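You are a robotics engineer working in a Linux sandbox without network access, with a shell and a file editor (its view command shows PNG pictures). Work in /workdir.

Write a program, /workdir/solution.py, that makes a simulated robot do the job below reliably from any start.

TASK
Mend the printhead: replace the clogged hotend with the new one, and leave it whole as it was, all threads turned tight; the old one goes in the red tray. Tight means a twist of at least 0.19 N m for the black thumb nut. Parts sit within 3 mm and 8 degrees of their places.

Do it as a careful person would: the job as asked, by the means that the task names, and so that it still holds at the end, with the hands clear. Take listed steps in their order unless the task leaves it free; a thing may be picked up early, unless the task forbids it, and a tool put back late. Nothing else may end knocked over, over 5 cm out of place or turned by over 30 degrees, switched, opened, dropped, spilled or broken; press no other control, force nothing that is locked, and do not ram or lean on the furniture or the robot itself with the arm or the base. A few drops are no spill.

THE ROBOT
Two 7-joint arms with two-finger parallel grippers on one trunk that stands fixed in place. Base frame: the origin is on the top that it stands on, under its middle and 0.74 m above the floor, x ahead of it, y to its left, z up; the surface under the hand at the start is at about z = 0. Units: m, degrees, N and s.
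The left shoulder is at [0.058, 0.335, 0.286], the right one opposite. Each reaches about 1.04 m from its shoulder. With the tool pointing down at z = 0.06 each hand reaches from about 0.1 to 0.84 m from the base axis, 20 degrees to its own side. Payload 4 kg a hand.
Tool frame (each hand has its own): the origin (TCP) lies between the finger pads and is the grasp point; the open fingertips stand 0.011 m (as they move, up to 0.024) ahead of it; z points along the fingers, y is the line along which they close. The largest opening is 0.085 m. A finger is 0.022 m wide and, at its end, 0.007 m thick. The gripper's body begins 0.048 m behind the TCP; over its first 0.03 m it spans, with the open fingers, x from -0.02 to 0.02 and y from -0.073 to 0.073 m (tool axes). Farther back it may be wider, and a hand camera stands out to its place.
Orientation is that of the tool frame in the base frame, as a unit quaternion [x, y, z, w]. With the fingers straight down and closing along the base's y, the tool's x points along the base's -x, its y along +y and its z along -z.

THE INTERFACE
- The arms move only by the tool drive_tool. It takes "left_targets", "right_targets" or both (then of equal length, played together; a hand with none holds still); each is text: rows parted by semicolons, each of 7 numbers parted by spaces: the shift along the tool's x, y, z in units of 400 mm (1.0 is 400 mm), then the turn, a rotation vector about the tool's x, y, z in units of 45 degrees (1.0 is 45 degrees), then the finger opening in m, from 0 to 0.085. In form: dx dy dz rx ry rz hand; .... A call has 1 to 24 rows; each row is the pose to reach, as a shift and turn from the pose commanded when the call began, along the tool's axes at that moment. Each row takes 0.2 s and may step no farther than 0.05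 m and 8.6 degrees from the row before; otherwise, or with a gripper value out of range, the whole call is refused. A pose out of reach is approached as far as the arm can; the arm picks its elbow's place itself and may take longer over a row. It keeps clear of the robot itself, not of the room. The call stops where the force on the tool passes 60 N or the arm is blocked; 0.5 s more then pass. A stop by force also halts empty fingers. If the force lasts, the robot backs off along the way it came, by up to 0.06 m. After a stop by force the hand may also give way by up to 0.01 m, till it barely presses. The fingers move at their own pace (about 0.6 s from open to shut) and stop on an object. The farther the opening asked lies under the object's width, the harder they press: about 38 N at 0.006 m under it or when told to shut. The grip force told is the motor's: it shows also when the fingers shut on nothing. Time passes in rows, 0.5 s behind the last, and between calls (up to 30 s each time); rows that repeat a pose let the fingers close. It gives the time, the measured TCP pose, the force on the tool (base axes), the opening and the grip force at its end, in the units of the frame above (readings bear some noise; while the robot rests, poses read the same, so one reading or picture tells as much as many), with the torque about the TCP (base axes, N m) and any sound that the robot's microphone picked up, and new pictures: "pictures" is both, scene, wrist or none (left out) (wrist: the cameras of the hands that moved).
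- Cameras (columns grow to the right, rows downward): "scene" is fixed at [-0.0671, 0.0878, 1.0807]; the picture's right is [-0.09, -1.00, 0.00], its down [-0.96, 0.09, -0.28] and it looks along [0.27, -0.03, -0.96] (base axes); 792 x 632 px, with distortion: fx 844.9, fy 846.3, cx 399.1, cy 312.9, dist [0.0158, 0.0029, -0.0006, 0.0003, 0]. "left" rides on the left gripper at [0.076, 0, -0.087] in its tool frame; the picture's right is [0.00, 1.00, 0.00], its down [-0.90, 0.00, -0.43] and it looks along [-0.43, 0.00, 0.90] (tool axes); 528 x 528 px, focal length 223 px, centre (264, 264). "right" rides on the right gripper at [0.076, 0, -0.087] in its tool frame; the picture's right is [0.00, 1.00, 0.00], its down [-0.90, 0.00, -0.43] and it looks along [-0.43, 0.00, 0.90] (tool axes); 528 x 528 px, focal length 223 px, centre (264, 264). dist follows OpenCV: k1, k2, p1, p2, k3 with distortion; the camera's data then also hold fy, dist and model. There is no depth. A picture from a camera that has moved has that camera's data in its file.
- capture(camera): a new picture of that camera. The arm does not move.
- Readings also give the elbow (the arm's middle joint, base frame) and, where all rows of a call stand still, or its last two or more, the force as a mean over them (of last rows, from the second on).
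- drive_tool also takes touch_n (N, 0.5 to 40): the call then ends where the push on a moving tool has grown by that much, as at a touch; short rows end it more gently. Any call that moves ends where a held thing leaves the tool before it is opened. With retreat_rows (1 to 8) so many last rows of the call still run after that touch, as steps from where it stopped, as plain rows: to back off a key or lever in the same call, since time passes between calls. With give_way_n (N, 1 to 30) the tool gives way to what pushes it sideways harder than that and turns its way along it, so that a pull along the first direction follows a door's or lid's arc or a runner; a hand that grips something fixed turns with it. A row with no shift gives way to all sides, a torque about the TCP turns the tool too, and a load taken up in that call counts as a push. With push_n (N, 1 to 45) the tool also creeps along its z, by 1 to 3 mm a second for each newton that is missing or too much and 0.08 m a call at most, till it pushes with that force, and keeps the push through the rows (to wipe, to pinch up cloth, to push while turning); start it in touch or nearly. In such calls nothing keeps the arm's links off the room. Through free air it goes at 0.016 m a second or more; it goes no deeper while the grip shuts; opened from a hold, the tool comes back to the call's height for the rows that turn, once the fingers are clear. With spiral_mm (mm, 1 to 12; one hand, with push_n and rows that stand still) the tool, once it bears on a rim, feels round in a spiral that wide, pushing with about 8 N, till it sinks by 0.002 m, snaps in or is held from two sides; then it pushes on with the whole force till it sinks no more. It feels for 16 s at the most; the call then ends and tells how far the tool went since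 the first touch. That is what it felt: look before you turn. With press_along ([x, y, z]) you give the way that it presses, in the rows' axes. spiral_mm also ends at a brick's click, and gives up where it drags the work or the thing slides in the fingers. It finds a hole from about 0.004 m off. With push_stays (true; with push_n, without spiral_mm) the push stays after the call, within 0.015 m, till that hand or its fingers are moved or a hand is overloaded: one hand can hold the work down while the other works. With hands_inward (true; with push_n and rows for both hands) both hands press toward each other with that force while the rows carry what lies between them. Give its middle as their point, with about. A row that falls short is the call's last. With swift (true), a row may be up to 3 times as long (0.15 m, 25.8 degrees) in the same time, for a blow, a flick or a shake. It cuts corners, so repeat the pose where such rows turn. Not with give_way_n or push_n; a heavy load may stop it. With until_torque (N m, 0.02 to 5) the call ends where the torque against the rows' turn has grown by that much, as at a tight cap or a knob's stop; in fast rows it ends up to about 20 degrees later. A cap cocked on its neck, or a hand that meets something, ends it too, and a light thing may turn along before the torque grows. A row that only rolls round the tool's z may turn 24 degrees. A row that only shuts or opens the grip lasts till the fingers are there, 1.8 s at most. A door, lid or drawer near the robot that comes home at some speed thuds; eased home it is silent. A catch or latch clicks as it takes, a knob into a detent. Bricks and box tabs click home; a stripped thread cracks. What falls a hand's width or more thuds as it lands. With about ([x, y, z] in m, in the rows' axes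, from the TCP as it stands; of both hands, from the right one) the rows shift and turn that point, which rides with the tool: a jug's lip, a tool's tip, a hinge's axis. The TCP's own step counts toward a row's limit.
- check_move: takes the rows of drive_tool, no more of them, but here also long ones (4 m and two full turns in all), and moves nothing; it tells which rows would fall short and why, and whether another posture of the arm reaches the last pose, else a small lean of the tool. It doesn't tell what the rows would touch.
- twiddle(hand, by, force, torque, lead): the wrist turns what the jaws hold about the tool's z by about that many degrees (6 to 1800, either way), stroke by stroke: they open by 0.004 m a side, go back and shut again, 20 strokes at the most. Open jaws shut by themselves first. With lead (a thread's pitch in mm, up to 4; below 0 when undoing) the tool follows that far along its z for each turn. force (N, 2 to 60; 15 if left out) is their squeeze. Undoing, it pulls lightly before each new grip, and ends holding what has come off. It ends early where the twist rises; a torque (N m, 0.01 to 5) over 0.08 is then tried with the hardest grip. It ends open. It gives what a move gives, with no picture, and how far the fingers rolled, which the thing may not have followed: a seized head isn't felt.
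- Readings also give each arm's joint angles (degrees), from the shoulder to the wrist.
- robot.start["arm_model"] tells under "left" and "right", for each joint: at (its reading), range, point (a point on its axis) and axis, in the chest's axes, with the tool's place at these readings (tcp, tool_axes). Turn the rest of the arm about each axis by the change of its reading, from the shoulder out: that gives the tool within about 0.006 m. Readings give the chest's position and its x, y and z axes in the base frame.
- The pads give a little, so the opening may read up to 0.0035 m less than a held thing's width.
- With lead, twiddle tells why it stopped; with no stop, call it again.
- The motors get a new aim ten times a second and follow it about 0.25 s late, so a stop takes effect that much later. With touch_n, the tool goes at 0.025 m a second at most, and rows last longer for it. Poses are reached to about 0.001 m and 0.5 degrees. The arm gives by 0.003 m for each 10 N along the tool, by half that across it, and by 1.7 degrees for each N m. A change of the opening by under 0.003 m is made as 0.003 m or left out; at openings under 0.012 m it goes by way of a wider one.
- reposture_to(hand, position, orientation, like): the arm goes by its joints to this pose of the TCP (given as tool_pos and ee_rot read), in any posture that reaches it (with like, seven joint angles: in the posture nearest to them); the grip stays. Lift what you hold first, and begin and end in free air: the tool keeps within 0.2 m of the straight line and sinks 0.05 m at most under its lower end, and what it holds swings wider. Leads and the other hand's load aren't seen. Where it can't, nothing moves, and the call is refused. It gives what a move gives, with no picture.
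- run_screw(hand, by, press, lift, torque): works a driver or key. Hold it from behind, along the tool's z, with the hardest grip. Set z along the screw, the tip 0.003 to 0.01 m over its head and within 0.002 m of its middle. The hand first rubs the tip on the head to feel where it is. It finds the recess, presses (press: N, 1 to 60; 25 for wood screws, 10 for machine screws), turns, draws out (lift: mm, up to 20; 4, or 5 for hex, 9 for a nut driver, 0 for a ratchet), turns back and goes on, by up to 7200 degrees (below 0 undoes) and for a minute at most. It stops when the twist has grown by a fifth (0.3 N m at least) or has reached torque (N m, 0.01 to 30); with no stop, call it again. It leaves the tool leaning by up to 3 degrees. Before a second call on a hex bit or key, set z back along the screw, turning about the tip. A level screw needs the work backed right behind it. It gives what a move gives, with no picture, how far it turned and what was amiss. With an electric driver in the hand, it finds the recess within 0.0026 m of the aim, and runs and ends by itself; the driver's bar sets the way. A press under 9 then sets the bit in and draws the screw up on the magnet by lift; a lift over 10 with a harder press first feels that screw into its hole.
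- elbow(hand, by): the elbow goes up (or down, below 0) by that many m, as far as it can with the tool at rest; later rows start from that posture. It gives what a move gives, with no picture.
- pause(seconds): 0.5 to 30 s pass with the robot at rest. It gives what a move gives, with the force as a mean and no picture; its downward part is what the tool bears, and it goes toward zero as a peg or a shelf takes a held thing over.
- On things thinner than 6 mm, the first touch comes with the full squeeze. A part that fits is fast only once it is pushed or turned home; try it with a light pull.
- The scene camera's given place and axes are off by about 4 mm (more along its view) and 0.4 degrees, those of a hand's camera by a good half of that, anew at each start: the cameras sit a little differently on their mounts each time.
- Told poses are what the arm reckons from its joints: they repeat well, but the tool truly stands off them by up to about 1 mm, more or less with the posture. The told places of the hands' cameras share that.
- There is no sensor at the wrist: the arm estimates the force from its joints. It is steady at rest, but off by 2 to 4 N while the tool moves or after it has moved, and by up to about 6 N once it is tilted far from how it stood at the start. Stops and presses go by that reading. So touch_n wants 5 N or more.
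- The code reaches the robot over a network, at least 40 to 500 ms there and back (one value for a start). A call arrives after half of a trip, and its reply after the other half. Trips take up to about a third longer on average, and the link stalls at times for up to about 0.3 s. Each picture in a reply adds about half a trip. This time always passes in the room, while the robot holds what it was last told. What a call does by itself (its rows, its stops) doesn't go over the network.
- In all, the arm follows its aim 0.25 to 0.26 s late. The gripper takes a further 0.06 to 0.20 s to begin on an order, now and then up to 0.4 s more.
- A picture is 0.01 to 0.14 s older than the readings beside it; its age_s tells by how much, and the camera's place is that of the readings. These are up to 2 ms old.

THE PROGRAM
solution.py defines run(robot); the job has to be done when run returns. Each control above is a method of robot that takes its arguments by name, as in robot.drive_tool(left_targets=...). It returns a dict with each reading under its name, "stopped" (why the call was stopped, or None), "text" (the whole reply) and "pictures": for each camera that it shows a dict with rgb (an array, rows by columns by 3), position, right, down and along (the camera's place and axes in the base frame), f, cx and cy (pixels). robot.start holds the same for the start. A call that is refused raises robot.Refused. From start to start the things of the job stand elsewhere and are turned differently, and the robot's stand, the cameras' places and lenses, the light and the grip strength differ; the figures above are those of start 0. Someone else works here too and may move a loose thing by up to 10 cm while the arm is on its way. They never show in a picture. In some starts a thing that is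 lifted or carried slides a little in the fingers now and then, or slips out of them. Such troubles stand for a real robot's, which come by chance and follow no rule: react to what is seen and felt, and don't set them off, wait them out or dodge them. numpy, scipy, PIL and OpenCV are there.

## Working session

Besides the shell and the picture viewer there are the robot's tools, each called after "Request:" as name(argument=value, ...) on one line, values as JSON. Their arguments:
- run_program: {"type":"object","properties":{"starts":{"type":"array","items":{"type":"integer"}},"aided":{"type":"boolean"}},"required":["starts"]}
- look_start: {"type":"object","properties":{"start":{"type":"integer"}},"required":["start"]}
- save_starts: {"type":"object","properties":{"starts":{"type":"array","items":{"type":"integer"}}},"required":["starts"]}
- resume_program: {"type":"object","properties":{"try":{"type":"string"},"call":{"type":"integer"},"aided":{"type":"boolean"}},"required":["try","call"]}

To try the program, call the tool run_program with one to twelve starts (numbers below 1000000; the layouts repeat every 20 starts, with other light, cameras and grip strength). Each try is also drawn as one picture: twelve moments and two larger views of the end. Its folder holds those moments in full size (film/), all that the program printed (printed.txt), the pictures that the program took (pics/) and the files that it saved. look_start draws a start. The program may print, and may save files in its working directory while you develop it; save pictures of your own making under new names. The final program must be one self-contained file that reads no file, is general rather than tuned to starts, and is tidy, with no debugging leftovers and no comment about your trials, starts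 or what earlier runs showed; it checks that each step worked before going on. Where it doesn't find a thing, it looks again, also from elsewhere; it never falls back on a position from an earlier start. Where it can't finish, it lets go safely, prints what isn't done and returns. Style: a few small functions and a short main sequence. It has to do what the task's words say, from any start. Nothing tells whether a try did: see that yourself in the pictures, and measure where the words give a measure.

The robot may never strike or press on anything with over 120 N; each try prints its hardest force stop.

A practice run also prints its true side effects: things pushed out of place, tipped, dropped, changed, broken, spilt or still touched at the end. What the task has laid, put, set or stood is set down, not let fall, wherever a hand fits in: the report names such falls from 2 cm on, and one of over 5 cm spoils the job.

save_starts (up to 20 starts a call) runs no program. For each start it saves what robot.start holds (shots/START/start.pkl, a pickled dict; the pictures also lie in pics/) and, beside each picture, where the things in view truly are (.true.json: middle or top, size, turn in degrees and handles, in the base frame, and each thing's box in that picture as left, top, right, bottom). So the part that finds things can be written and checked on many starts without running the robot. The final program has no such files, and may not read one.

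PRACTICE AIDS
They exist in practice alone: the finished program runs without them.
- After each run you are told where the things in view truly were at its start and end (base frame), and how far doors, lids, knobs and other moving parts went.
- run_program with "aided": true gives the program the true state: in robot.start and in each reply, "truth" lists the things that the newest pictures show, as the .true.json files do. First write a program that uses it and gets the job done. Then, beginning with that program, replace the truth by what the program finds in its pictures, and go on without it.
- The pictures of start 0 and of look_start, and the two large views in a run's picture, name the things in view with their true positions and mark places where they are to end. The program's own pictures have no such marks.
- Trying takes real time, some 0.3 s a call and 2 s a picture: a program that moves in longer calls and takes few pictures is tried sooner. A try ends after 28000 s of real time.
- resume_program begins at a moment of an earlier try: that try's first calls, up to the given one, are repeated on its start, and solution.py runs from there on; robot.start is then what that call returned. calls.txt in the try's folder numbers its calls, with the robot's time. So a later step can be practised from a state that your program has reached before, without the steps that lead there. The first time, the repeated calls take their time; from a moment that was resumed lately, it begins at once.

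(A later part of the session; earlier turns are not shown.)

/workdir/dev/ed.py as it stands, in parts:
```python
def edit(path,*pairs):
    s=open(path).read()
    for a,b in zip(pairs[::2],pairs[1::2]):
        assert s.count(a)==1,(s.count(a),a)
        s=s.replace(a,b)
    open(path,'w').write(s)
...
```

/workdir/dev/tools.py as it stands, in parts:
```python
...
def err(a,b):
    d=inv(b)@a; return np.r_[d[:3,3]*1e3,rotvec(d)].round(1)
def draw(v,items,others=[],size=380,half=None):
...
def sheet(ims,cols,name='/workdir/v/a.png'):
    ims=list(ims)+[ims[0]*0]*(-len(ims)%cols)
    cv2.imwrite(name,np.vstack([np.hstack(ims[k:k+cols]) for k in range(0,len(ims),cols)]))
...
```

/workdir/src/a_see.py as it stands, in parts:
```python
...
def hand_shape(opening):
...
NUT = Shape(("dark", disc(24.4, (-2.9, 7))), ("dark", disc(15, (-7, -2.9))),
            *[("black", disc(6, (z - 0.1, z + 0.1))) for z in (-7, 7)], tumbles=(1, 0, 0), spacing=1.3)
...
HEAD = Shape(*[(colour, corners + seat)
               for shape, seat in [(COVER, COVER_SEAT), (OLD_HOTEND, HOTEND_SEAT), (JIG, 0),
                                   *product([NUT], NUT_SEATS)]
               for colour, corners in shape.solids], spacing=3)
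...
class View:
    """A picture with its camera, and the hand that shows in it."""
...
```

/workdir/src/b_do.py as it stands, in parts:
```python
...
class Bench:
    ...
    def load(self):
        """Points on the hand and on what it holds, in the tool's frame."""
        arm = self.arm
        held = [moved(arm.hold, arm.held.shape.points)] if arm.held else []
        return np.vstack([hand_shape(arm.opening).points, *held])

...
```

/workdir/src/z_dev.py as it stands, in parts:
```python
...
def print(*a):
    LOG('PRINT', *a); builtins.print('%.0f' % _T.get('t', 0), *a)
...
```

```bash
cd /workdir && sed -n 421,900p src/b_do.py; cat src/z_dev.py; cat build.sh; cat dev/ed.py dev/tools.py
```

```text
def release(bench):
    """Let go of what is held and back away from it."""
    arm = bench.arm
    part, arm.held = arm.held, None
    arm.set_opening(min(round(arm.read("grip_width") / MM) + PLAY, 85))
    arm.go(arm.aim @ frame((0, 0, -0.035)), 0.01)
    if tilt(part.pose) < 10:
        part.take_pose(levelled(part.pose))


def plan_set_down(bench, spots):
    """A tool pose that stands the held part on one of the spots, as upright as can be."""
    arm, load = bench.arm, np.vstack([bench.load(), hand_shape(bench.arm.opening + 20).points])
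    yaw, lean = split(inv(arm.hold) @ DOWN)
    for most, spot in product((50, 44, 38, 25, 0), spots):
        options = []
        for turn, ease in product(range(0, 360, 15), (0, 12, -12, 24, -24)):
            pose = spin(turn) @ tool((0, 0, 0), yaw, lean * min(1, most / max(norm(lean), 1e-6)))
            across = np.cross((0, 0, 1), spot - arm.shoulder)
            pose = frame(turn=ease * across / norm(across)) @ pose
            pose[:3, 3] = spot - (*(pose @ arm.hold)[:2, 3], moved(pose, load)[:, 2].min())
            if arm.reaches(pose) and (ease == 0 or spot[2] > 0):
                cost = arm.effort(arm.aim, pose) + 3 * abs(ease) + bench.rng.uniform(0, bench.daring)
                options.append((cost, pose))
        for _, pose in sorted(options, key=lambda option: option[0]):
            if bench.clear(moved(raised(pose, 14 * MM), load), 12 * MM):
                return pose
    raise Retry("there is no room to set the part down")


def set_down(bench, spots):
    arm, part = bench.arm, bench.arm.held
    pose = plan_set_down(bench, spots)
    bench.travel(raised(pose, 14 * MM))
    for _ in range(3):
        arm.feel_to(raised(pose, -6 * MM))
        if arm.pose()[2, 3] < pose[2, 3] + 5 * MM:
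            break
    part.pose = raised(part.pose, spots[0][2] - moved(part.pose, part.shape.points)[:, 2].min())
    release(bench)


def park(bench):
    """Set the held part down on bare table close by."""
    part = bench.arm.held
    need = part.shape.radius + 0.03
    spots = nearest(bench.easy_ground() & (bench.room > need), part.pose[:3, 3])
    set_down(bench, spots[bench.gaps(spots + (0, 0, 5 * MM)) > 0.85 * need][:600:60])


def line_up(bench, height):
    """Bring the held part over its seat, measuring the jig and the part in the same picture.
    Gives the tool pose that seats it."""
    arm, part = bench.arm, bench.arm.held
    leans = 0 if part.shape is NUT else 4

    def seating():
        return bench.seat(part) @ inv(arm.hold)

    bench.travel(raised(seating(), height + 5 * MM))
    for _ in range(2):
        view = bench.look()
        pose, match = fit(part.shape, part.pose, [view], bench.others(), (0.7, 0.7, 3, leans, leans, 2))
        require(match > GOOD_MATCH, f"the {part.name} has shifted in the fingers")
        arm.hold = inv(arm.pose()) @ pose
        bench.jig.pose, _ = fit(JIG, bench.jig.pose, [view],
                                [*bench.others(bench.jig), (part.shape, pose)], 2 * LEVEL)
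        arm.go(raised(seating(), height), 2 * MM)
    return seating()


def fetch(bench, part):
    """Pick a part up ready for fitting; one that lies badly is first stood upright."""
    for _ in range(4):
        if grasp(bench, part, bench.jig):
            return
        park(bench)
        require(bench.inspect(part, part.pose[:3, 3]), f"the {part.name} has rolled away")
    raise Retry(f"the {part.name} will not stand upright")


# ---------------------------------------------------------------- the steps

def find_printhead(bench):
    jig, pictures = bench.jig, bench.robot.start["pictures"]
    if jig.pose is None:
        views = [bench.view(arm, pictures[arm.hand]) for arm in (bench.arm, bench.idle)]
        jig.pose, _ = hunt(HEAD, [View(pictures["scene"]), *views], [], GRID[..., 0] > 0)
    for _ in range(2):
        bench.withdraw()
        bench.arm, bench.idle = bench.idle, bench.arm
    bench.choose_arm()
    views = bench.search(jig)
    jig.shape = JIG
    others = [(JIG, jig.pose), (COVER, bench.seat(bench.cover))]
    either = jig.pose @ spin([0, 180])
    hotends = either @ frame(np.multiply(HOTEND_SEAT, MM))
    scores = sum(colour_score(OLD_HOTEND, hotends, view, *view.surprise(others)) for view in views)
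    jig.pose = bench.tray.pose = bench.new.pose = either[scores.argmax()]
    for part in (bench.cover, bench.old, *bench.nuts):
        part.pose, part.known = bench.seat(part), True


def take_off(bench, part):
    """Take a nut or the cover off the printhead and leave it on the table."""
    if JIG.distance(moved(inv(bench.jig.pose) @ part.pose, part.shape.points)).min() > 5 * MM:
        return
    grasp(bench, part)
    if part.shape is NUT and bench.off_seat(part) < 9 * MM:
        unscrew(bench.arm)
    park(bench)
    bench.refit(part)


def unscrew(arm):
    for _ in range(6):
        if "come off" in arm.twiddle(-1800, force=30, torque=0.6):
            return
    raise Retry("the nut does not come off")


def scrap(bench, part):
    """Lay a part in the red tray."""
    tray = bench.tray
    grasp(bench, part, tray)
    spots = [(0, 0, 4 * MM)]
    bench.travel(raised(plan_set_down(bench, moved(tray.pose, spots)), 0.04))
    bench.refit(tray)
    set_down(bench, moved(tray.pose, spots))
    bench.refit(part)


def put_on(bench, part, height):
    """Lower a part into its seat from that height, feeling for the way in where it catches."""
    fetch(bench, part)
    arm, goal = bench.arm, line_up(bench, height)
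    for _ in range(3):
        arm.feel_to(raised(arm.aim, goal[2, 3] - arm.aim[2, 3] - 4 * MM))
        if arm.pose()[2, 3] < goal[2, 3] + 2.5 * MM:
            break
        arm.drive([arm.aim] * 3, push_n=8, spiral_mm=3)
    else:
        raise Retry(f"the {part.name} does not go home")
    release(bench)
    bench.refit(part, (2, 2, 2, 3, 3, 3))
    require(bench.off_seat(part) < 2 * MM and tilt(part.pose) < 6, f"the {part.name} sits badly")
    part.pose = bench.seat(part)


def screw_on(bench, nut):
    fetch(bench, nut)
    arm = bench.arm
    roll = arm.polar(bench.seat(nut) @ inv(arm.hold))[3]
    arm.hold = arm.hold @ spin(roll - 110)
    goal = line_up(bench, 13 * MM)
    arm.feel_to(raised(goal, 2 * MM))
    arm.drive(arm.aim @ spin(np.arange(20, 221, 20)), push_n=4)
    start = arm.aim
    arm.go(raised(start, 5 * MM), MM, touch_n=10)
    require(arm.pose()[2, 3] < start[2, 3] + 2.5 * MM, "the nut did not catch its thread")
    arm.go(start)
    for _ in range(4):
        if why := arm.twiddle(1800, force=15, torque=0.3):
            break
    require("rose" in why, "the nut did not come tight")
    arm.twiddle(60, force=15, torque=0.4)
    nut.pose = bench.seat(nut)
    release(bench)
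    bench.refit(nut, (0.5, 0.5, 3, 0, 0, 0))
    require(bench.off_seat(nut) < 2 * MM, "the nut is not down on the cover")


def attempt(bench, step, *arguments):
    """Carry a step out, starting it afresh when it goes wrong. Tells whether it worked."""
    for count in range(6):
        bench.daring = 10 * count
        try:
            if bench.arm.held:
                if bench.arm.grips_something():
                    park(bench)
                bench.arm.held = None
            if step not in (find_printhead, Bench.withdraw):
                for part in bench.parts:
                    if not part.known:
                        bench.search(part)
            step(bench, *arguments)
            return True
        except (Retry, bench.robot.Refused) as trouble:
            print(f"Trouble: {trouble}.")
    return False


def run(robot):
    bench = Bench(robot)
    steps = [("find the printhead", find_printhead),
             *[("take a thumb nut off", take_off, nut) for nut in bench.nuts],
             ("take the fan cover off", take_off, bench.cover),
             ("lay the clogged hotend in the red tray", scrap, bench.old),
             ("put the new hotend in", put_on, bench.new, 15 * MM),
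             ("put the fan cover back", put_on, bench.cover, 50 * MM),
             *[("screw a thumb nut on tight", screw_on, nut) for nut in bench.nuts]]
    while steps and attempt(bench, *steps[0][1:]):
        steps.pop(0)
    attempt(bench, Bench.withdraw)
    print("Not done: " + "; ".join(step[0] for step in steps) if steps else "The printhead is mended.")


# ======== development harness ========
import pickle, builtins, time as _time, traceback, os
np.set_printoptions(suppress=True, precision=1, linewidth=200)
_T = {}
def LOG(*a):
    with open('log.txt', 'a') as f: builtins.print('%6.1f' % _T.get('t', 0), *a, file=f)
def print(*a):
    LOG('PRINT', *a); builtins.print('%.0f' % _T.get('t', 0), *a)
def P(p): return '(%.1f %.1f %.1f y%.0f t%.1f)' % (*p[:3, 3] * 1e3, np.degrees(np.arctan2(p[1, 0], p[0, 0])), min(tilt(p), 999))
_SN = {id(v): k for k, v in list(globals().items()) if isinstance(v, Shape)}
_TN = dict(COVER='fan cover', NUT='black thumb nut', OLD_HOTEND='clogged hotend', NEW_HOTEND='new hotend', TRAY='red tray')
def TR(shape, pose):
    c = [t for t in _T.get('truth') or [] if t['name'] == _TN.get(_SN[id(shape)]) and 'centre' in t]
    if not c: return ''
    t = min(c, key=lambda t: norm(t['centre'] - pose[:3, 3]))
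    return 'TRUE %s y%d t%d' % (np.array(t['centre']) * 1e3, t['yaw'], t['tilt'])
class _Robot:
    def __init__(s, r): s.r, s.start, s.Refused, s.n = r, r.start, r.Refused, 0
    def __getattr__(s, name):
        def call(**kw):
            s.n += 1
            try: r = getattr(s.r, name)(**kw)
            except s.Refused as e: LOG('REFUSED', name, e); raise
            _T['t'] = r.get('t', _T.get('t', 0))
            if r.get('truth'): _T['truth'] = r['truth']
            if name == 'capture':
                for p in r['pictures'].values(): p['n'] = s.n
            elif name != 'check_move':
                h = kw.get('hand') or ('left' if 'left_targets' in kw else 'right')
                ex = [l[:170] for l in r['text'].split('\n') if not l.startswith(('left_', 'right_', 'chest', 't:')) and 'joints allow' not in l]
                ex = [l.replace('the force on the tool changed by as much as was asked', 'TOUCH').split('; the commanded')[0] for l in ex]
                LOG('   #%d' % s.n, name[:4], h[0], len(kw.get(h + '_targets', '').split(';')), *['%s=%s' % i for i in kw.items() if i[0] in ('touch_n', 'push_n', 'spiral_mm', 'by')],
                    np.array(r[h + '_tool_pos']) * 1e3, 'F', np.round(r[h + '_ft_force']).astype(int), 'w%.1f' % (r[h + '_grip_width'] * 1e3), 'g%.0f' % r[h + '_grasp_force'], 'j', np.round(r[h + '_joint angles']).astype(int), *ex)
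            return r
        return call
_vi = View.__init__
def _view_init(s, picture, mount=np.eye(4), hand=None):
    _vi(s, picture, mount, hand); s.n = picture.get('n', 0)
    if s.n:
        w = round(2 * abs(hand[0].solids[0][1][:, 1]).min())
        with open('views.pkl', 'ab') as f: pickle.dump(dict(n=s.n, pic={k: v for k, v in picture.items() if k != 'rgb'}, mount=mount, w=w, tool=hand[1], truth=_T.get('truth')), f)
View.__init__ = _view_init
def _rec(kind, **d):
    with open('cases.pkl', 'ab') as f: pickle.dump(dict(kind=kind, t=_T.get('t', 0), **d), f)
_fit, _hunt = fit, hunt
def fit(shape, pose, views, others, slack, camera_slack=(0,) * 6):
    r = _fit(shape, pose, views, others, slack, camera_slack)
    if np.max(slack) < 15: LOG('  fit', _SN[id(shape)], [v.n for v in views], P(pose), '->', P(r[0]), 'm%.2f' % r[1], TR(shape, r[0]))
    else: LOG('     alt', P(r[0]), 'm%.2f' % r[1])
    _rec('fit', shape=_SN[id(shape)], pose=pose, views=[v.n for v in views], others=[(_SN[id(a)], b) for a, b in others], slack=slack, out=r)
    return r
def hunt(shape, views, others, region):
    r = _hunt(shape, views, others, region)
    LOG('  hunt', _SN[id(shape)], [v.n for v in views], P(r[0]), 's%.2f' % r[1], TR(shape, r[0]))
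    _rec('hunt', shape=_SN[id(shape)], views=[v.n for v in views], others=[(_SN[id(a)], b) for a, b in others], region=np.packbits(region), out=r)
    return r
def _trace(name):
    f = globals()[name]
    def g(*a, **k):
        LOG(name, *[x.name for x in a if isinstance(x, Part)]); t = _time.process_time(); r = f(*a, **k)
        if name == 'plan_grip': LOG('  grip w%d askew %.0f lean %.0f bite %s cpu %.1f' % (r[0].width, tilt(r[1] @ DOWN), tilt(a[1].pose @ r[1] @ DOWN), (inv(r[1]) @ r[0].frame)[:3, 3] * 1e3, _time.process_time() - t))
        if name == 'plan_set_down': LOG('  down', P(r @ a[0].arm.hold), 'lean %.0f cpu %.1f' % (tilt(r @ DOWN), _time.process_time() - t))
        if name == 'attempt': cv2.imwrite('room.png', np.uint8(np.clip(128 + a[0].room * 600 + 40 * np.sign(a[0].room), 0, 255))[::-1, ::-1])
        return r
    globals()[name] = g
for _n in ('attempt', 'plan_grip', 'plan_set_down', 'grasp', 'release', 'park', 'line_up', 'take_off', 'scrap', 'put_on', 'screw_on'): _trace(_n)
_run = run
def run(robot):
    try: MAIN(_Robot(robot))
    except Exception: LOG(traceback.format_exc()); builtins.print(traceback.format_exc()[-600:])
MAIN = _run
#!/bin/sh
# build.sh final | dev [extra.py]
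cd /workdir
if [ "$1" = final ]; then cat src/a_see.py src/b_do.py > solution.py; else cat src/a_see.py src/b_do.py src/z_dev.py $2 > solution.py; fi
python3 -c "import ast;ast.parse(open('solution.py').read())" && wc -l solution.py
def edit(path,*pairs):
    s=open(path).read()
    for a,b in zip(pairs[::2],pairs[1::2]):
        assert s.count(a)==1,(s.count(a),a)
        s=s.replace(a,b)
    open(path,'w').write(s)
def between(path,a,b,new):
    s=open(path).read(); i=s.index(a); j=s.index(b,i) if b else len(s)
    open(path,'w').write(s[:i]+new+s[j:])
A,B,Z='/workdir/src/a_see.py','/workdir/src/b_do.py','/workdir/src/z_dev.py'
import sys; sys.path.insert(0,'/workdir/src')
from a_see import *
import json,pickle,time
np.set_printoptions(suppress=True,precision=2,linewidth=170)
def rpose(r,h): return frame(r[h+'_tool_pos'],Rotation.from_quat(r[h+'_ee_rot']).as_rotvec(degrees=True))
def start_views(s):
    st=pickle.load(open(f'/workdir/shots/{s}/start.pkl','rb'))
    return [View(st['pictures']['scene'])]+[View(st['pictures'][h],hand=(hand_shape(85),rpose(st,h))) for h in ('left','right')]
def start_truth(s):
    th={}
    for c in ['scene','left','right']:
        for t in json.load(open(f'/workdir/shots/{s}/pics/000_{c}.true.json'))['things']:
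            if 'centre' in t: th[t['name']]=frame(t['centre'],(0,0,t['yaw']))
    return th
def sview(S,mount=np.eye(4)): return View(S['pic'],mount,(hand_shape(round(S['width']*1e3)),S['tool']))
def err(a,b):
    d=inv(b)@a; return np.r_[d[:3,3]*1e3,rotvec(d)].round(1)
def draw(v,items,others=[],size=380,half=None):
    im=(255*(np.clip(v.image[:,:,::-1],0,255)/255.)**0.65).astype('uint8')
    c=(inv(v.pose)@items[0][1])[:3,3]
    if half is None: half=int(np.clip(items[0][0].radius*1.5/max(c[2],.05)*v.focal[0]+10,20,264))
    o=np.clip(v.pixels(c)-half,0,np.array(im.shape[1::-1])-2*half).astype(int); k=size/(2*half)
    im=cv2.resize(im[o[1]:o[1]+2*half,o[0]:o[0]+2*half],(size,size),interpolation=cv2.INTER_CUBIC)
    for sh,p in items:
        for q in v.outline(sh,p,others)[1]: cv2.circle(im,tuple(np.round((q-o+0.5)*k-0.5).astype(int)),1,(0,255,0),-1)
    return im
def sheet(ims,cols,name='/workdir/v/a.png'):
    ims=list(ims)+[ims[0]*0]*(-len(ims)%cols)
    cv2.imwrite(name,np.vstack([np.hstack(ims[k:k+cols]) for k in range(0,len(ims),cols)]))
def around(p,r): return norm(GRID[...,:2]-np.asarray(p)[:2],axis=-1)<r
def up(h): return h if h[2,2]>0 else h@frame(turn=(0,180,0))
```

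```bash
cd /workdir && ls runs/010_start7; cut -c1-210 runs/010_start7/log.txt | head -120
```

```text
calls.txt
cases.pkl
film
film.png
log.txt
pics
printed.txt
room.png
solution.py
views.pkl
   0.0 attempt
   0.0   hunt HEAD [0, 0, 0] (279.3 197.7 -0.0 y96 t0.0) s0.69 
   6.8    #1 driv r 14 [ 183.7 -199.6  400. ] F [1 2 0] w85.2 g0 j [ 45 -18  -1 104   0  94 131]
  10.0    #2 driv l 12 [235.2 372.4 400.2] F [1 0 1] w85.2 g0 j [  41  -25   28  105   12   97 -156]
  12.0    #3 driv l 6 [153.5 483.  399.9] F [ 2 -1  3] w85.2 g0 j [  -3  -25   30  105   12   98 -157]
  17.0    #4 driv r 21 [279.6 199.7 279.5] F [ 1  0 -1] w85.2 g0 j [ 64  39  -8  56   5  85 112]
  18.7    #5 repo r 1 [280.  199.7 279.9] F [ 1 -1  0] w85.2 g0 j [ 71  38   7  57  -5  85 118]
  25.7    #7 repo r 1 [280.  200.2 279.6] F [0 0 0] w85.2 g0 j [ 78  39  22  57 -14  86   9]
  32.8    #9 repo r 1 [280.  199.9 279.7] F [ 2  2 -1] w85.2 g0 j [  80   39   28   58  -17   86 -104]
  32.8   hunt HEAD [6, 8, 10] (279.8 200.4 -0.0 y93 t0.0) s1.09 
  37.1    #11 driv r 6 [264.8 179.8 370.1] F [1 1 0] w85.2 g0 j [  80   35   28   48  -16  100 -106]
  38.7    #12 repo r 1 [265.3 179.9 369.9] F [0 1 0] w85.2 g0 j [  74   34   14   47   -8   99 -111]
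  41.7    #13 driv r 11 [280.  199.9 162.8] F [0 0 1] w85.2 g0 j [  74   43   12   71   -9   68 -108]
  42.8    #14 repo r 1 [279.9 199.9 163.4] F [0 0 0] w85.2 g0 j [  74   43   12   71   -9   68 -108]
  50.2    #16 repo r 1 [280.2 200.4 162.9] F [0 1 0] w85.2 g0 j [ 76  43  17  71 -12  68   8]
  57.4    #18 repo r 1 [280.  200.2 163.5] F [-1  0  0] w85.2 g0 j [ 72  42   9  71  -7  67 120]
  57.4   hunt HEAD [15, 17, 19] (279.4 201.7 -0.0 y92 t0.0) s1.06 
  57.4   fit HEAD [15, 17, 19] (279.4 201.7 -0.0 y92 t0.0) -> (281.0 201.7 -0.0 y90 t0.0) m0.74 
  57.4 attempt thumb nut
  63.3    #20 driv r 7 [280.  200.  280.4] F [ 0  2 -1] w85.2 g0 j [ 72  38  10  57  -6  85 119]
  64.4    #21 repo r 1 [280.  200.  280.2] F [ 0  2 -1] w85.2 g0 j [ 72  38  10  57  -6  85 119]
  71.5    #23 repo r 1 [279.5 200.3 280.1] F [ 0  1 -1] w85.2 g0 j [ 78  39  22  57 -14  86   8]
  78.7    #25 repo r 1 [279.7 200.  280.1] F [ 1  2 -2] w85.2 g0 j [  80   39   27   57  -17   87 -104]
  78.7   hunt TRAY [22, 24, 26] (292.5 -147.3 0.0 y92 t0.0) s0.30 TRUE [ 290. -150.   14.] y-90 t0
  85.9    #27 driv r 19 [ 289.6 -144.9  370.1] F [ 1  0 -1] w85.2 g0 j [  75   -4   34   98    2   85 -118]
  89.5    #28 repo r 1 [ 290.3 -145.3  370.3] F [-1  1  0] w85.2 g0 j [  29   -2   -9   97    0   85 -114]
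  92.7    #29 driv r 11 [ 289.6 -145.2  163.5] F [0 0 1] w85.2 g0 j [  30   11  -10  125    3   44 -118]
  94.1    #30 repo r 1 [ 289.9 -145.2  163.4] F [0 1 0] w85.2 g0 j [  22   12  -19  125    6   44 -121]
 101.2    #32 repo r 1 [ 290.  -145.2  163.1] F [ 0  0 -2] w85.2 g0 j [ 12  13 -31 125   9  44 -10]
 108.5    #34 repo r 1 [ 290.1 -144.5  163.3] F [ 0  0 -1] w85.2 g0 j [  9  14 -34 125  11  45 103]
 108.5   hunt TRAY [31, 33, 35] (293.3 -147.0 0.0 y89 t0.0) s0.47 TRUE [ 290. -150.   14.] y-90 t0
 108.5   fit TRAY [31, 33, 35] (293.3 -147.0 0.0 y89 t0.0) -> (290.5 -148.4 0.0 y90 t0.0) m0.74 TRUE [ 290. -150.   14.] y-90 t0
 115.8    #36 driv r 20 [264.3 179.9 369.7] F [ 0  0 -1] w85.2 g0 j [ 53  39 -40  46  24 101 102]
 118.7    #37 repo r 1 [264.4 179.8 369.7] F [ 0  0 -1] w85.2 g0 j [ 69  35   3  47  -1  99 116]
 120.8    #38 driv r 6 [280.6 199.5 279.8] F [0 0 0] w85.2 g0 j [ 68  38   1  57  -1  85 116]
 122.0    #39 repo r 1 [279.9 199.6 279.8] F [ 0  1 -2] w85.2 g0 j [ 71  38   7  57  -5  85 118]
 129.0    #41 repo r 1 [279.7 199.9 279.7] F [ 0  1 -1] w85.2 g0 j [ 77  39  22  57 -14  86   9]
 136.2    #43 repo r 1 [280.  200.2 280.5] F [ 0  0 -2] w85.2 g0 j [  80   39   27   57  -17   87 -105]
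 136.2   hunt NEW_HOTEND [40, 42, 44] (333.4 -29.5 -0.5 y156 t159.3) s0.22 TRUE [328. -21.  11.] y-11 t0
 142.6    #45 driv r 14 [335.5 -30.2 369.7] F [ 0  2 -2] w85.2 g0 j [  73   14   34   81   -8   88 -107]
 145.2    #46 repo r 1 [335.3 -30.4 370. ] F [ 0  0 -2] w85.2 g0 j [  48   13    2   80    0   87 -114]
 148.9    #47 driv r 14 [335.1 -30.   76.8] F [-1  1  0] w85.2 g0 j [  47   32    0  112    0   36 -115]
 150.8    #48 repo r 1 [335.  -30.2  77.2] F [ 0  1 -2] w85.2 g0 j [ 62  33  21 113 -18  38 -98]
 156.3    #50 repo r 1 [335.2 -29.9  77.3] F [ 1  0 -1] w85.2 g0 j [ 32  35 -22 111  20  38 -19]
 163.8    #52 repo r 1 [335.2 -30.3  77.6] F [ 0 -1 -1] w85.2 g0 j [ 34  34 -19 112  17  37  99]
 163.8   hunt NEW_HOTEND [49, 51, 53] (329.4 -18.8 11.7 y-149 t91.6) s0.43 TRUE [328. -21.  11.] y-11 t0
 163.8      alt (328.7 -19.2 12.4 y172 t106.9) m0.66
 163.8      alt (328.9 -19.2 12.8 y171 t128.5) m0.67
 163.8      alt (328.8 -19.3 12.5 y169 t178.7) m0.72
 163.8      alt (328.8 -19.1 12.6 y167 t129.4) m0.64
 163.8      alt (328.7 -19.2 12.4 y-8 t73.1) m0.66
 163.8      alt (328.9 -19.2 12.8 y-9 t51.5) m0.67
 163.8      alt (328.8 -19.3 12.5 y-11 t1.3) m0.72
 163.8      alt (328.8 -19.1 12.6 y-13 t50.6) m0.64
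 163.8 take_off thumb nut
 163.8 grasp thumb nut
 168.1    #54 driv l 2 [111.  502.  399.9] F [2 0 1] w85.2 g0 j [ -18  -25   29  105   12   97 -157]
 168.1 plan_grip thumb nut
 168.1   grip w25 askew 0 lean 0 bite [ 0.   0.  16.5] cpu 0.1
 172.5    #55 driv r 16 [280.5 253.8 132.5] F [ 0  0 -1] w85.2 g0 j [69 51  1 58 -1 70 21]
 174.2    #56 driv r 1 [280.8 253.5 132.9] F [ 1  1 -1] w35.5 g0 j [69 51  1 59 -1 70 21]
 174.2   fit NUT [57] (281.1 253.7 69.0 y-90 t0.0) -> (281.1 253.7 69.0 y-90 t0.0) m0.00 TRUE [280. 252.  69.] y-90 t0
 174.2 PRINT Trouble: the thumb nut is not where it should be.
 178.4    #58 driv r 14 [275.2 224.9 280.1] F [ 0  1 -1] w35.5 g0 j [ 61  44 -21  49  15  89 107]
 180.0    #59 driv r 1 [275.2 224.9 279.8] F [ 0  2 -1] w84.8 g0 j [ 61  44 -21  49  15  89 107]
 182.8    #60 repo r 1 [274.9 225.4 279.8] F [ 0 -1 -1] w84.8 g0 j [ 76  42  18  50 -12  90 122]
 190.1    #62 repo r 1 [275.4 224.8 280.5] F [ 0  0 -1] w84.8 g0 j [ 77  42  21  50 -14  89   8]
 197.3    #64 repo r 1 [275.3 225.1 279.8] F [ 0  2 -1] w84.8 g0 j [  80   43   28   51  -19   90 -104]
 197.3   hunt NUT [61, 63, 65] (616.8 266.5 48.0 y-136 t33.9) s0.26 TRUE [280. 252.  69.] y-90 t0
 204.9    #66 driv r 20 [ 125.  -162.4  399.8] F [ 1  2 -1] w84.8 g0 j [  98  -21   17  105    6   95 -128]
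 210.3    #67 driv l 23 [300.  184.1 370.3] F [-1 -1  2] w85.2 g0 j [  26   -4   -5   99    0   85 -114]
 212.0    #68 repo l 1 [300.4 184.9 370.2] F [-1 -1  2] w85.2 g0 j [  17   -4  -13   99   -1   85 -113]
 215.3    #69 driv l 12 [299.2 184.7 131.3] F [1 1 2] w85.2 g0 j [  16   14  -19  130    8   36 -124]
 216.4    #70 repo l 1 [300.2 185.1 131.7] F [0 1 2] w85.2 g0 j [  15   14  -19  130    8   36 -124]
 223.6    #72 repo l 1 [300.3 185.5 131.3] F [0 1 2] w85.2 g0 j [  6  16 -29 130  13  37 -14]
 230.8    #74 repo l 1 [300.1 184.7 131.3] F [0 1 2] w85.2 g0 j [ -1  18 -39 130  18  38  95]
 230.8   hunt JIG [71, 73, 75] (279.9 198.9 -0.0 y-91 t0.0) s0.75 
 230.8   fit JIG [71, 73, 75] (279.9 198.9 -0.0 y-91 t0.0) -> (279.4 199.8 -0.0 y-90 t0.0) m0.86 
 238.9    #76 driv l 20 [604.6 264.6 369.5] F [-1  0  1] w85.2 g0 j [ -4  37 -28  46  16 100 106]
 241.6    #77 repo l 1 [605.2 264.7 370.6] F [0 0 1] w85.2 g0 j [ 11  34  11  47  -6  99 119]
 244.1    #78 driv l 4 [614.5 264.7 326.1] F [1 1 2] w85.2 g0 j [ 11  35  10  53  -6  92 119]
 245.2    #79 repo l 1 [614.9 264.8 326.1] F [2 1 1] w85.2 g0 j [ 12  36  13  53  -7  92 120]
 252.4    #81 repo l 1 [614.8 264.8 325.6] F [1 1 2] w85.2 g0 j [ 16  36  22  54 -13  92   8]
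 259.7    #83 repo l 1 [615.1 264.8 326.6] F [1 0 2] w85.2 g0 j [  16   36   22   54  -12   92 -107]
 259.7   hunt NUT [80, 82, 84] (647.4 279.2 73.7 y9 t19.8) s0.26 TRUE [280. 252.  69.] y-90 t0
 259.7      alt (648.1 279.8 72.0 y2 t14.1) m0.38
 259.7      alt (648.1 281.4 72.0 y4 t37.5) m0.39
 259.7      alt (649.3 281.9 73.1 y16 t60.7) m0.35
 259.7      alt (648.9 282.5 78.2 y5 t129.9) m0.46
 259.7      alt (648.3 280.5 74.3 y4 t168.3) m0.40
 259.7      alt (649.0 279.2 75.5 y2 t148.3) m0.36
 259.7      alt (648.2 278.6 73.9 y-0 t126.7) m0.35
 259.7      alt (648.8 279.7 80.7 y9 t57.7) m0.44
 259.7   hunt NUT [61, 63, 65] (654.9 272.4 20.0 y-48 t68.7) s0.25 TRUE [280. 252.  69.] y-90 t0
 267.6    #85 driv l 8 [656.3 270.1 216.6] F [-8  2 35] w85.7 g0 j [  14   44   19   59  -13   79 -107]
 267.6 PRINT Trouble: the arm was held up on its way.
 272.1    #86 driv l 18 [324.4 234.2 260.3] F [ 0 -1  3] w85.2 g0 j [  34    0   14  116    0   65 -116]
 272.1 PRINT Trouble: the arm was held up on its way.
 273.5    #87 driv l 3 [325.2 234.5 279.3] F [0 0 1] w85.2 g0 j [  34   -2   14  114    0   68 -115]
 276.5    #88 repo l 1 [325.5 234.6 280.1] F [1 0 1] w85.2 g0 j [  18   -1   -2  113    0   68 -115]
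 283.9    #90 repo l 1 [324.7 235.3 279.8] F [2 0 1] w85.2 g0 j [ -6  -1 -25 113   0  68   1]
 291.2    #92 repo l 1 [324.8 234.9 279.6] F [0 1 2] w85.2 g0 j [ -3  -1 -22 113   0  68 116]
 291.2   hunt NUT [89, 91, 93] (-76.5 -110.4 76.9 y-34 t100.6) s0.31 TRUE [280. 148.  69.] y-90 t0
 295.6    #94 driv r 5 [ 209.2 -229.5  400.1] F [ 0  2 -2] w84.8 g0 j [  84  -24   27  105   11   96 -139]
 301.4    #95 driv l 24 [ 124.2 -103.7  202.2] F [ 1 -1  0] w85.2 g0 j [ 51  31 -47  96  25  64  92]
 304.4    #96 driv l 11 [-100.6 -149.8  162.6] F [1 0 1] w85.2 g0 j [ 81  43 -48  86  34  66  88]
 304.4 REFUSED reposture_to it found no way there; nothing moved
 304.4 PRINT Trouble: it found no way there; nothing moved.
 310.4    #98 driv l 24 [295.4  65.  309.2] F [-1 -1  0] w85.2 g0 j [ 11  10 -43  98   7  74 107]
 313.6    #99 driv l 12 [324.9 235.7 369.6] F [1 0 1] w85.2 g0 j [-10  -4 -26  99  -2  85 118]
 315.5    #100 repo l 1 [325.2 235.3 369.8] F [1 0 1] w85.2 g0 j [  6  -4 -12  99  -1  85 117]
 317.6    #101 driv l 6 [324.8 234.8 279.9] F [0 0 1] w85.2 g0 j [  6  -1 -13 113   0  68 116]
 318.8    #102 repo l 1 [324.9 234.8 280.4] F [1 0 0] w85.2 g0 j [  6  -1 -13 113   0  68 116]
 326.2    #104 repo l 1 [325.  234.8 279.6] F [1 0 1] w85.2 g0 j [  5  -1 -14 113   0  68   1]
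 333.5    #106 repo l 1 [324.8 235.  279.7] F [1 0 2] w85.2 g0 j [   4   -1  -15  113    0   68 -114]
 333.5   hunt NUT [103, 105, 107] (-87.9 -125.5 63.0 y-25 t95.2) s0.44 TRUE [280. 148.  69.] y-90 t0
 341.7    #108 driv l 24 [ 123.9 -103.8  203.1] F [1 0 2] w85.2 g0 j [  56   29  -38   96   19   62 -133]
 344.8    #109 driv l 11 [-100.2 -150.3  164.7] F [1 0 4] w85.2 g0 j [  85   41  -41   85   28   64 -138]
 344.8 REFUSED reposture_to it found no way there; nothing moved
 344.8 PRINT Trouble: it found no way there; nothing moved.
```

View /workdir/runs/010_start7/film.png

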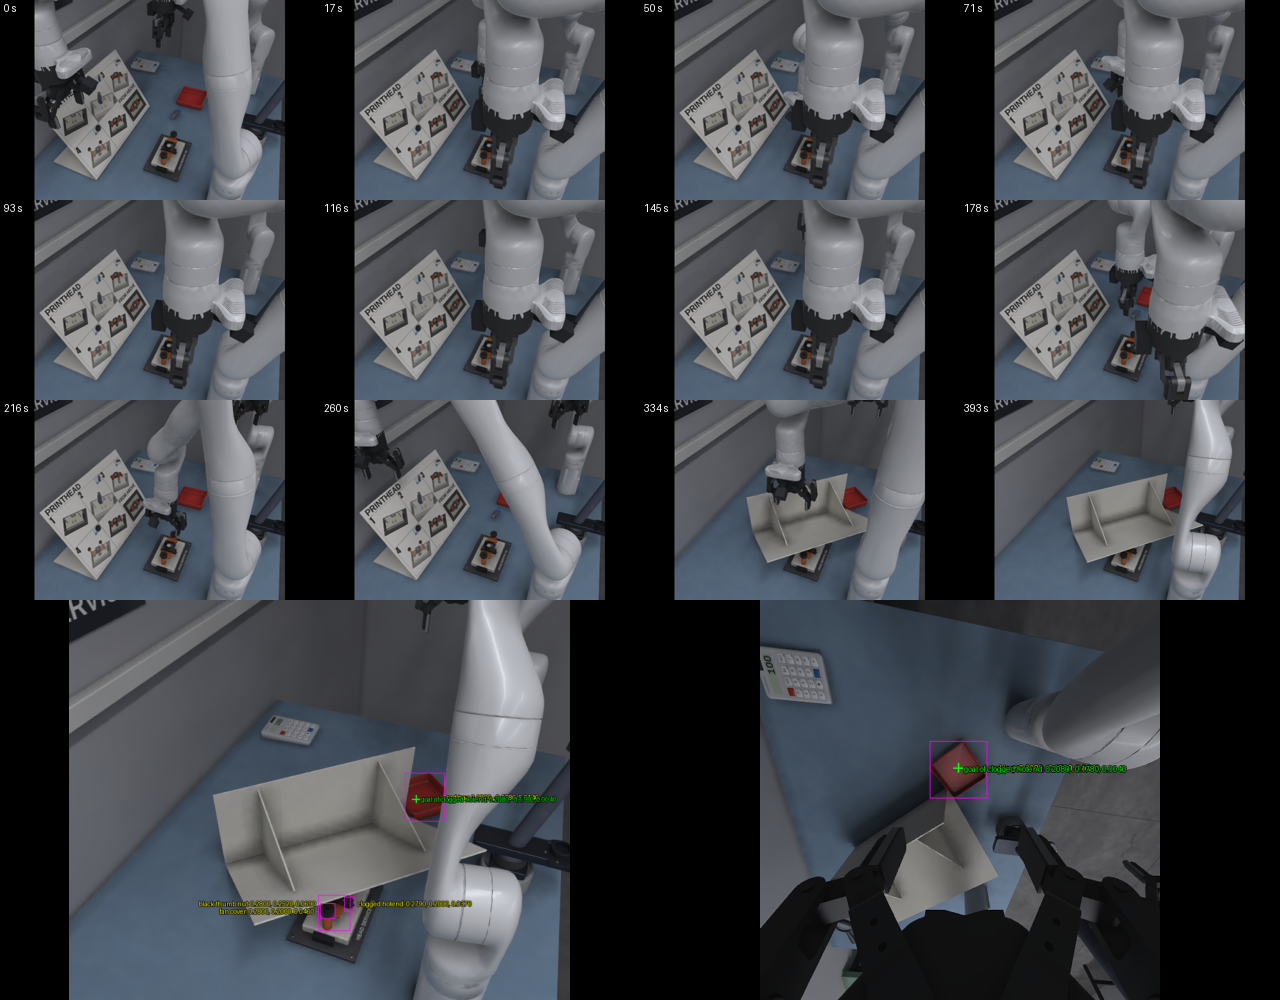

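```bash
cd /workdir && cat > dev/replay.py <<'E'
from tools import *
import a_see, glob
def loadall(f):
    out=[]
    with open(f,'rb') as h:
        while True:
            try: out.append(pickle.load(h))
            except EOFError: return out
class Run:
    def __init__(s,name):
        s.dir=glob.glob('/workdir/runs/'+name)[0]; s.meta={v['n']:v for v in loadall(s.dir+'/views.pkl')}; s.cases=loadall(s.dir+'/cases.pkl')
    def view(s,n,mount=None):
        m=s.meta[n]; f=glob.glob(s.dir+'/pics/%03d_*.png'%n)[0]
        pic=dict(m['pic'],rgb=cv2.imread(f)[:,:,::-1])
        return View(pic,m['mount'] if mount is None else mount,(hand_shape(m['w']),m['tool']))
    def others(s,c): return [(getattr(a_see,a),b) for a,b in c['others']]
    def case(s,n,kind='fit',shape=None): return [c for c in s.cases if c['kind']==kind and n in c['views'] and shape in (None,c['shape'])]
E
cat > dev/t5.py <<'E'
from replay import *
r=Run('010_start7'); c=r.case(57)[0]; v=r.view(57)
ims=[draw(v,[(NUT,c['pose'])],r.others(c),500,264),draw(v,[(NUT,c['pose'])]+r.others(c),r.others(c),500,90)]
c=r.case(15)[0]
ims+=[draw(r.view(n,r.meta[57]['mount']),[(HEAD,c['out'][0])],[],500) for n in (15,17,19)]
ims+=[cv2.resize(cv2.imread(r.dir+'/room.png'),(500,500))]
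sheet(ims,3)
print(err(r.meta[57]['mount'],np.eye(4)))
E
cd dev && python3 t5.py
```

```text
Traceback (most recent call last):
  File "/workdir/dev/t5.py", line 5, in <module>
    ims+=[draw(r.view(n,r.meta[57]['mount']),[(HEAD,c['out'][0])],[],500) for n in (15,17,19)]
               ~~~~~~^^^^^^^^^^^^^^^^^^^^^^^
  File "/workdir/dev/replay.py", line 13, in view
    m=s.meta[n]; f=glob.glob(s.dir+'/pics/%03d_*.png'%n)[0]
                   ~~~~~~~~~~~~~~~~~~~~~~~~~~~~~~~~~~~~~^^^
IndexError: list index out of range
```

View /workdir/v/a.png

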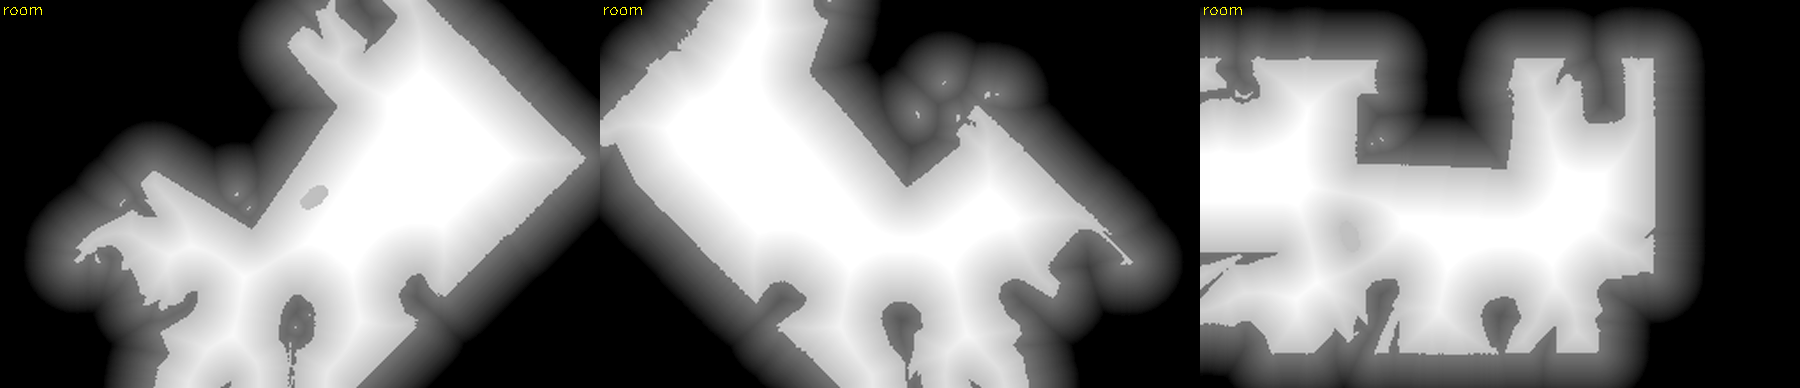

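```bash
cd /workdir && for s in 1 6 7 9; do ls runs/010_start$s/pics | tr '\n' ' '; echo; done; df -h . | tail -1; du -sh runs
```

```text
000_left.json 000_left.png 000_right.json 000_right.png 000_scene.json 000_scene.png 008_left.json 008_left.png 011_left.json 011_left.png 014_left.json 014_left.png 018_left.json 018_left.png 021_left.json 021_left.png 024_left.json 024_left.png 028_left.json 028_left.png 031_left.json 031_left.png 034_left.json 034_left.png 039_left.json 039_left.png 042_left.json 042_left.png 045_left.json 045_left.png 049_left.json 049_left.png 052_left.json 052_left.png 055_left.json 055_left.png 059_left.json 059_left.png 062_left.json 062_left.png 065_left.json 065_left.png 069_left.json 069_left.png 071_left.json 071_left.png 085_left.json 085_left.png 089_left.json 089_left.png 091_left.json 091_left.png 105_left.json 105_left.png 108_left.json 108_left.png 110_left.json 110_left.png 118_left.json 118_left.png 121_left.json 121_left.png 123_left.json 123_left.png 127_left.json 127_left.png 132_left.json 132_left.png 136_left.json 136_left.png 138_left.json 138_left.png 148_left.json 148_left.png 150_left.json 150_left.png 153_left.json 153_left.png 157_left.json 157_left.png 159_left.json 159_left.png 163_left.json 163_left.png 165_left.json 165_left.png 173_left.json 173_left.png 176_left.json 176_left.png 178_left.json 178_left.png 182_left.json 182_left.png 184_left.json 184_left.png 192_left.json 192_left.png 195_left.json 195_left.png 197_left.json 197_left.png 201_left.json 201_left.png 203_left.json 203_left.png 218_left.json 218_left.png 221_left.json 221_left.png 223_left.json 223_left.png 227_left.json 227_left.png 229_left.json 229_left.png 243_left.json 243_left.png 
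000_left.json 000_left.png 000_right.json 000_right.png 000_scene.json 000_scene.png 009_right.json 009_right.png 012_right.json 012_right.png 015_right.json 015_right.png 021_right.json 021_right.png 024_right.json 024_right.png 027_right.json 027_right.png 031_right.json 031_right.png 034_right.json 034_right.png 037_right.json 037_right.png 044_right.json 044_right.png 047_right.json 047_right.png 050_right.json 050_right.png 056_right.json 056_right.png 059_right.json 059_right.png 062_right.json 062_right.png 069_right.json 069_right.png 072_right.json 072_right.png 074_right.json 074_right.png 078_right.json 078_right.png 080_right.json 080_right.png 094_right.json 094_right.png 097_right.json 097_right.png 099_right.json 099_right.png 113_right.json 113_right.png 116_right.json 116_right.png 118_right.json 118_right.png 126_right.json 126_right.png 129_right.json 129_right.png 131_right.json 131_right.png 138_right.json 138_right.png 140_right.json 140_right.png 143_right.json 143_right.png 146_right.json 146_right.png 148_right.json 148_right.png 150_right.json 150_right.png 153_right.json 153_right.png 155_right.json 155_right.png 161_right.json 161_right.png 168_right.json 168_right.png 172_right.json 172_right.png 174_right.json 174_right.png 186_right.json 186_right.png 188_right.json 188_right.png 190_right.json 190_right.png 193_right.json 193_right.png 195_right.json 195_right.png 202_right.json 202_right.png 205_right.json 205_right.png 207_right.json 207_right.png 210_right.json 210_right.png 212_right.json 212_right.png 214_right.json 214_right.png 218_right.json 218_right.png 220_right.json 220_right.png 226_right.json 226_right.png 228_right.json 228_right.png 234_right.json 234_right.png 238_right.json 238_right.png 240_right.json 240_right.png 242_right.json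 242_right.png 246_right.json 246_right.png 248_right.json 248_right.png 250_right.json 250_right.png 253_right.json 253_right.png 256_right.json 256_right.png 269_right.json 269_right.png 271_right.json 271_right.png 273_right.json 273_right.png 276_right.json 276_right.png 278_right.json 278_right.png 282_right.json 282_right.png 284_right.json 284_right.png 292_right.json 292_right.png 294_right.json 294_right.png 296_right.json 296_right.png 300_right.json 300_right.png 302_right.json 302_right.png 309_right.json 309_right.png 
000_left.json 000_left.png 000_right.json 000_right.png 000_scene.json 000_scene.png 009_right.json 009_right.png 012_right.json 012_right.png 015_right.json 015_right.png 021_right.json 021_right.png 024_right.json 024_right.png 027_right.json 027_right.png 031_right.json 031_right.png 034_right.json 034_right.png 037_right.json 037_right.png 044_right.json 044_right.png 047_right.json 047_right.png 050_right.json 050_right.png 057_right.json 057_right.png 060_right.json 060_right.png 063_right.json 063_right.png 069_right.json 069_right.png 072_right.json 072_right.png 074_right.json 074_right.png 079_right.json 079_right.png 084_right.json 084_right.png 087_right.json 087_right.png 089_right.json 089_right.png 097_left.json 097_left.png 099_left.json 099_left.png 102_left.json 102_left.png 108_left.json 108_left.png 110_left.json 110_left.png 113_left.json 113_left.png 119_left.json 119_left.png 121_left.json 121_left.png 124_left.json 124_left.png 135_left.json 135_left.png 137_left.json 137_left.png 140_left.json 140_left.png 150_left.json 150_left.png 152_left.json 152_left.png 155_left.json 155_left.png 
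000_left.json 000_left.png 000_right.json 000_right.png 000_scene.json 000_scene.png 008_right.json 008_right.png 011_right.json 011_right.png 014_right.json 014_right.png 017_right.json 017_right.png 020_right.json 020_right.png 023_right.json 023_right.png 027_right.json 027_right.png 030_right.json 030_right.png 033_right.json 033_right.png 037_right.json 037_right.png 040_right.json 040_right.png 043_right.json 043_right.png 049_right.json 049_right.png 052_right.json 052_right.png 055_right.json 055_right.png 059_right.json 059_right.png 062_right.json 062_right.png 064_right.json 064_right.png 069_right.json 069_right.png 071_right.json 071_right.png 088_right.json 088_right.png 091_right.json 091_right.png 093_right.json 093_right.png 099_right.json 099_right.png 102_right.json 102_right.png 104_right.json 104_right.png 107_right.json 107_right.png 109_right.json 109_right.png 123_right.json 123_right.png 126_right.json 126_right.png 128_right.json 128_right.png 136_right.json 136_right.png 139_right.json 139_right.png 141_right.json 141_right.png 148_right.json 148_right.png 150_right.json 150_right.png 153_right.json 153_right.png 156_right.json 156_right.png 158_right.json 158_right.png 160_right.json 160_right.png 163_right.json 163_right.png 165_right.json 165_right.png 169_right.json 169_right.png 177_right.json 177_right.png 180_right.json 180_right.png 182_right.json 182_right.png 186_right.json 186_right.png 188_right.json 188_right.png 195_right.json 195_right.png 198_right.json 198_right.png 200_right.json 200_right.png 204_right.json 204_right.png 206_right.json 206_right.png 215_right.json 215_right.png 218_right.json 218_right.png 220_right.json 220_right.png 225_right.json 225_right.png 227_right.json 227_right.png 234_right.json 234_right.png 237_right.json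 237_right.png 239_right.json 239_right.png 243_right.json 243_right.png 245_right.json 245_right.png 250_right.json 250_right.png 252_right.json 252_right.png 256_right.json 256_right.png 260_right.json 260_right.png 262_right.json 262_right.png 269_right.json 269_right.png 272_right.json 272_right.png 274_right.json 274_right.png 278_right.json 278_right.png 280_right.json 280_right.png 
/dev/vda        252G  1.9G   80G   3% /
361M	runs
```

```bash
cd /workdir/dev && python3 - <<'E'
from ed import *
edit('/workdir/dev/replay.py',"f=glob.glob(s.dir+'/pics/%03d_*.png'%n)[0]","f=[p for p in sorted(glob.glob(s.dir+'/pics/*.png')) if '/000_' not in p][sorted(s.meta).index(n)]")
E
python3 t5.py; head -30 ../runs/010_start7/calls.txt
```

```text
[-1.  -0.1 -3.5  0.4 -0.  -0. ]
1 6.8 s drive_tool
2 10.0 s drive_tool
3 12.0 s drive_tool
4 17.0 s drive_tool
5 18.7 s reposture_to
6 18.9 s capture
7 25.7 s reposture_to
8 26.0 s capture
9 32.8 s reposture_to
10 33.1 s capture
11 37.1 s drive_tool
12 38.7 s reposture_to
13 41.7 s drive_tool
14 42.8 s reposture_to
15 43.1 s capture
16 50.2 s reposture_to
17 50.5 s capture
18 57.4 s reposture_to
19 57.7 s capture
20 63.3 s drive_tool
21 64.4 s reposture_to
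22 64.8 s capture
23 71.5 s reposture_to
24 71.8 s capture
25 78.7 s reposture_to
26 79.0 s capture
27 85.9 s drive_tool
28 89.5 s reposture_to
29 92.7 s drive_tool
30 94.1 s reposture_to
```

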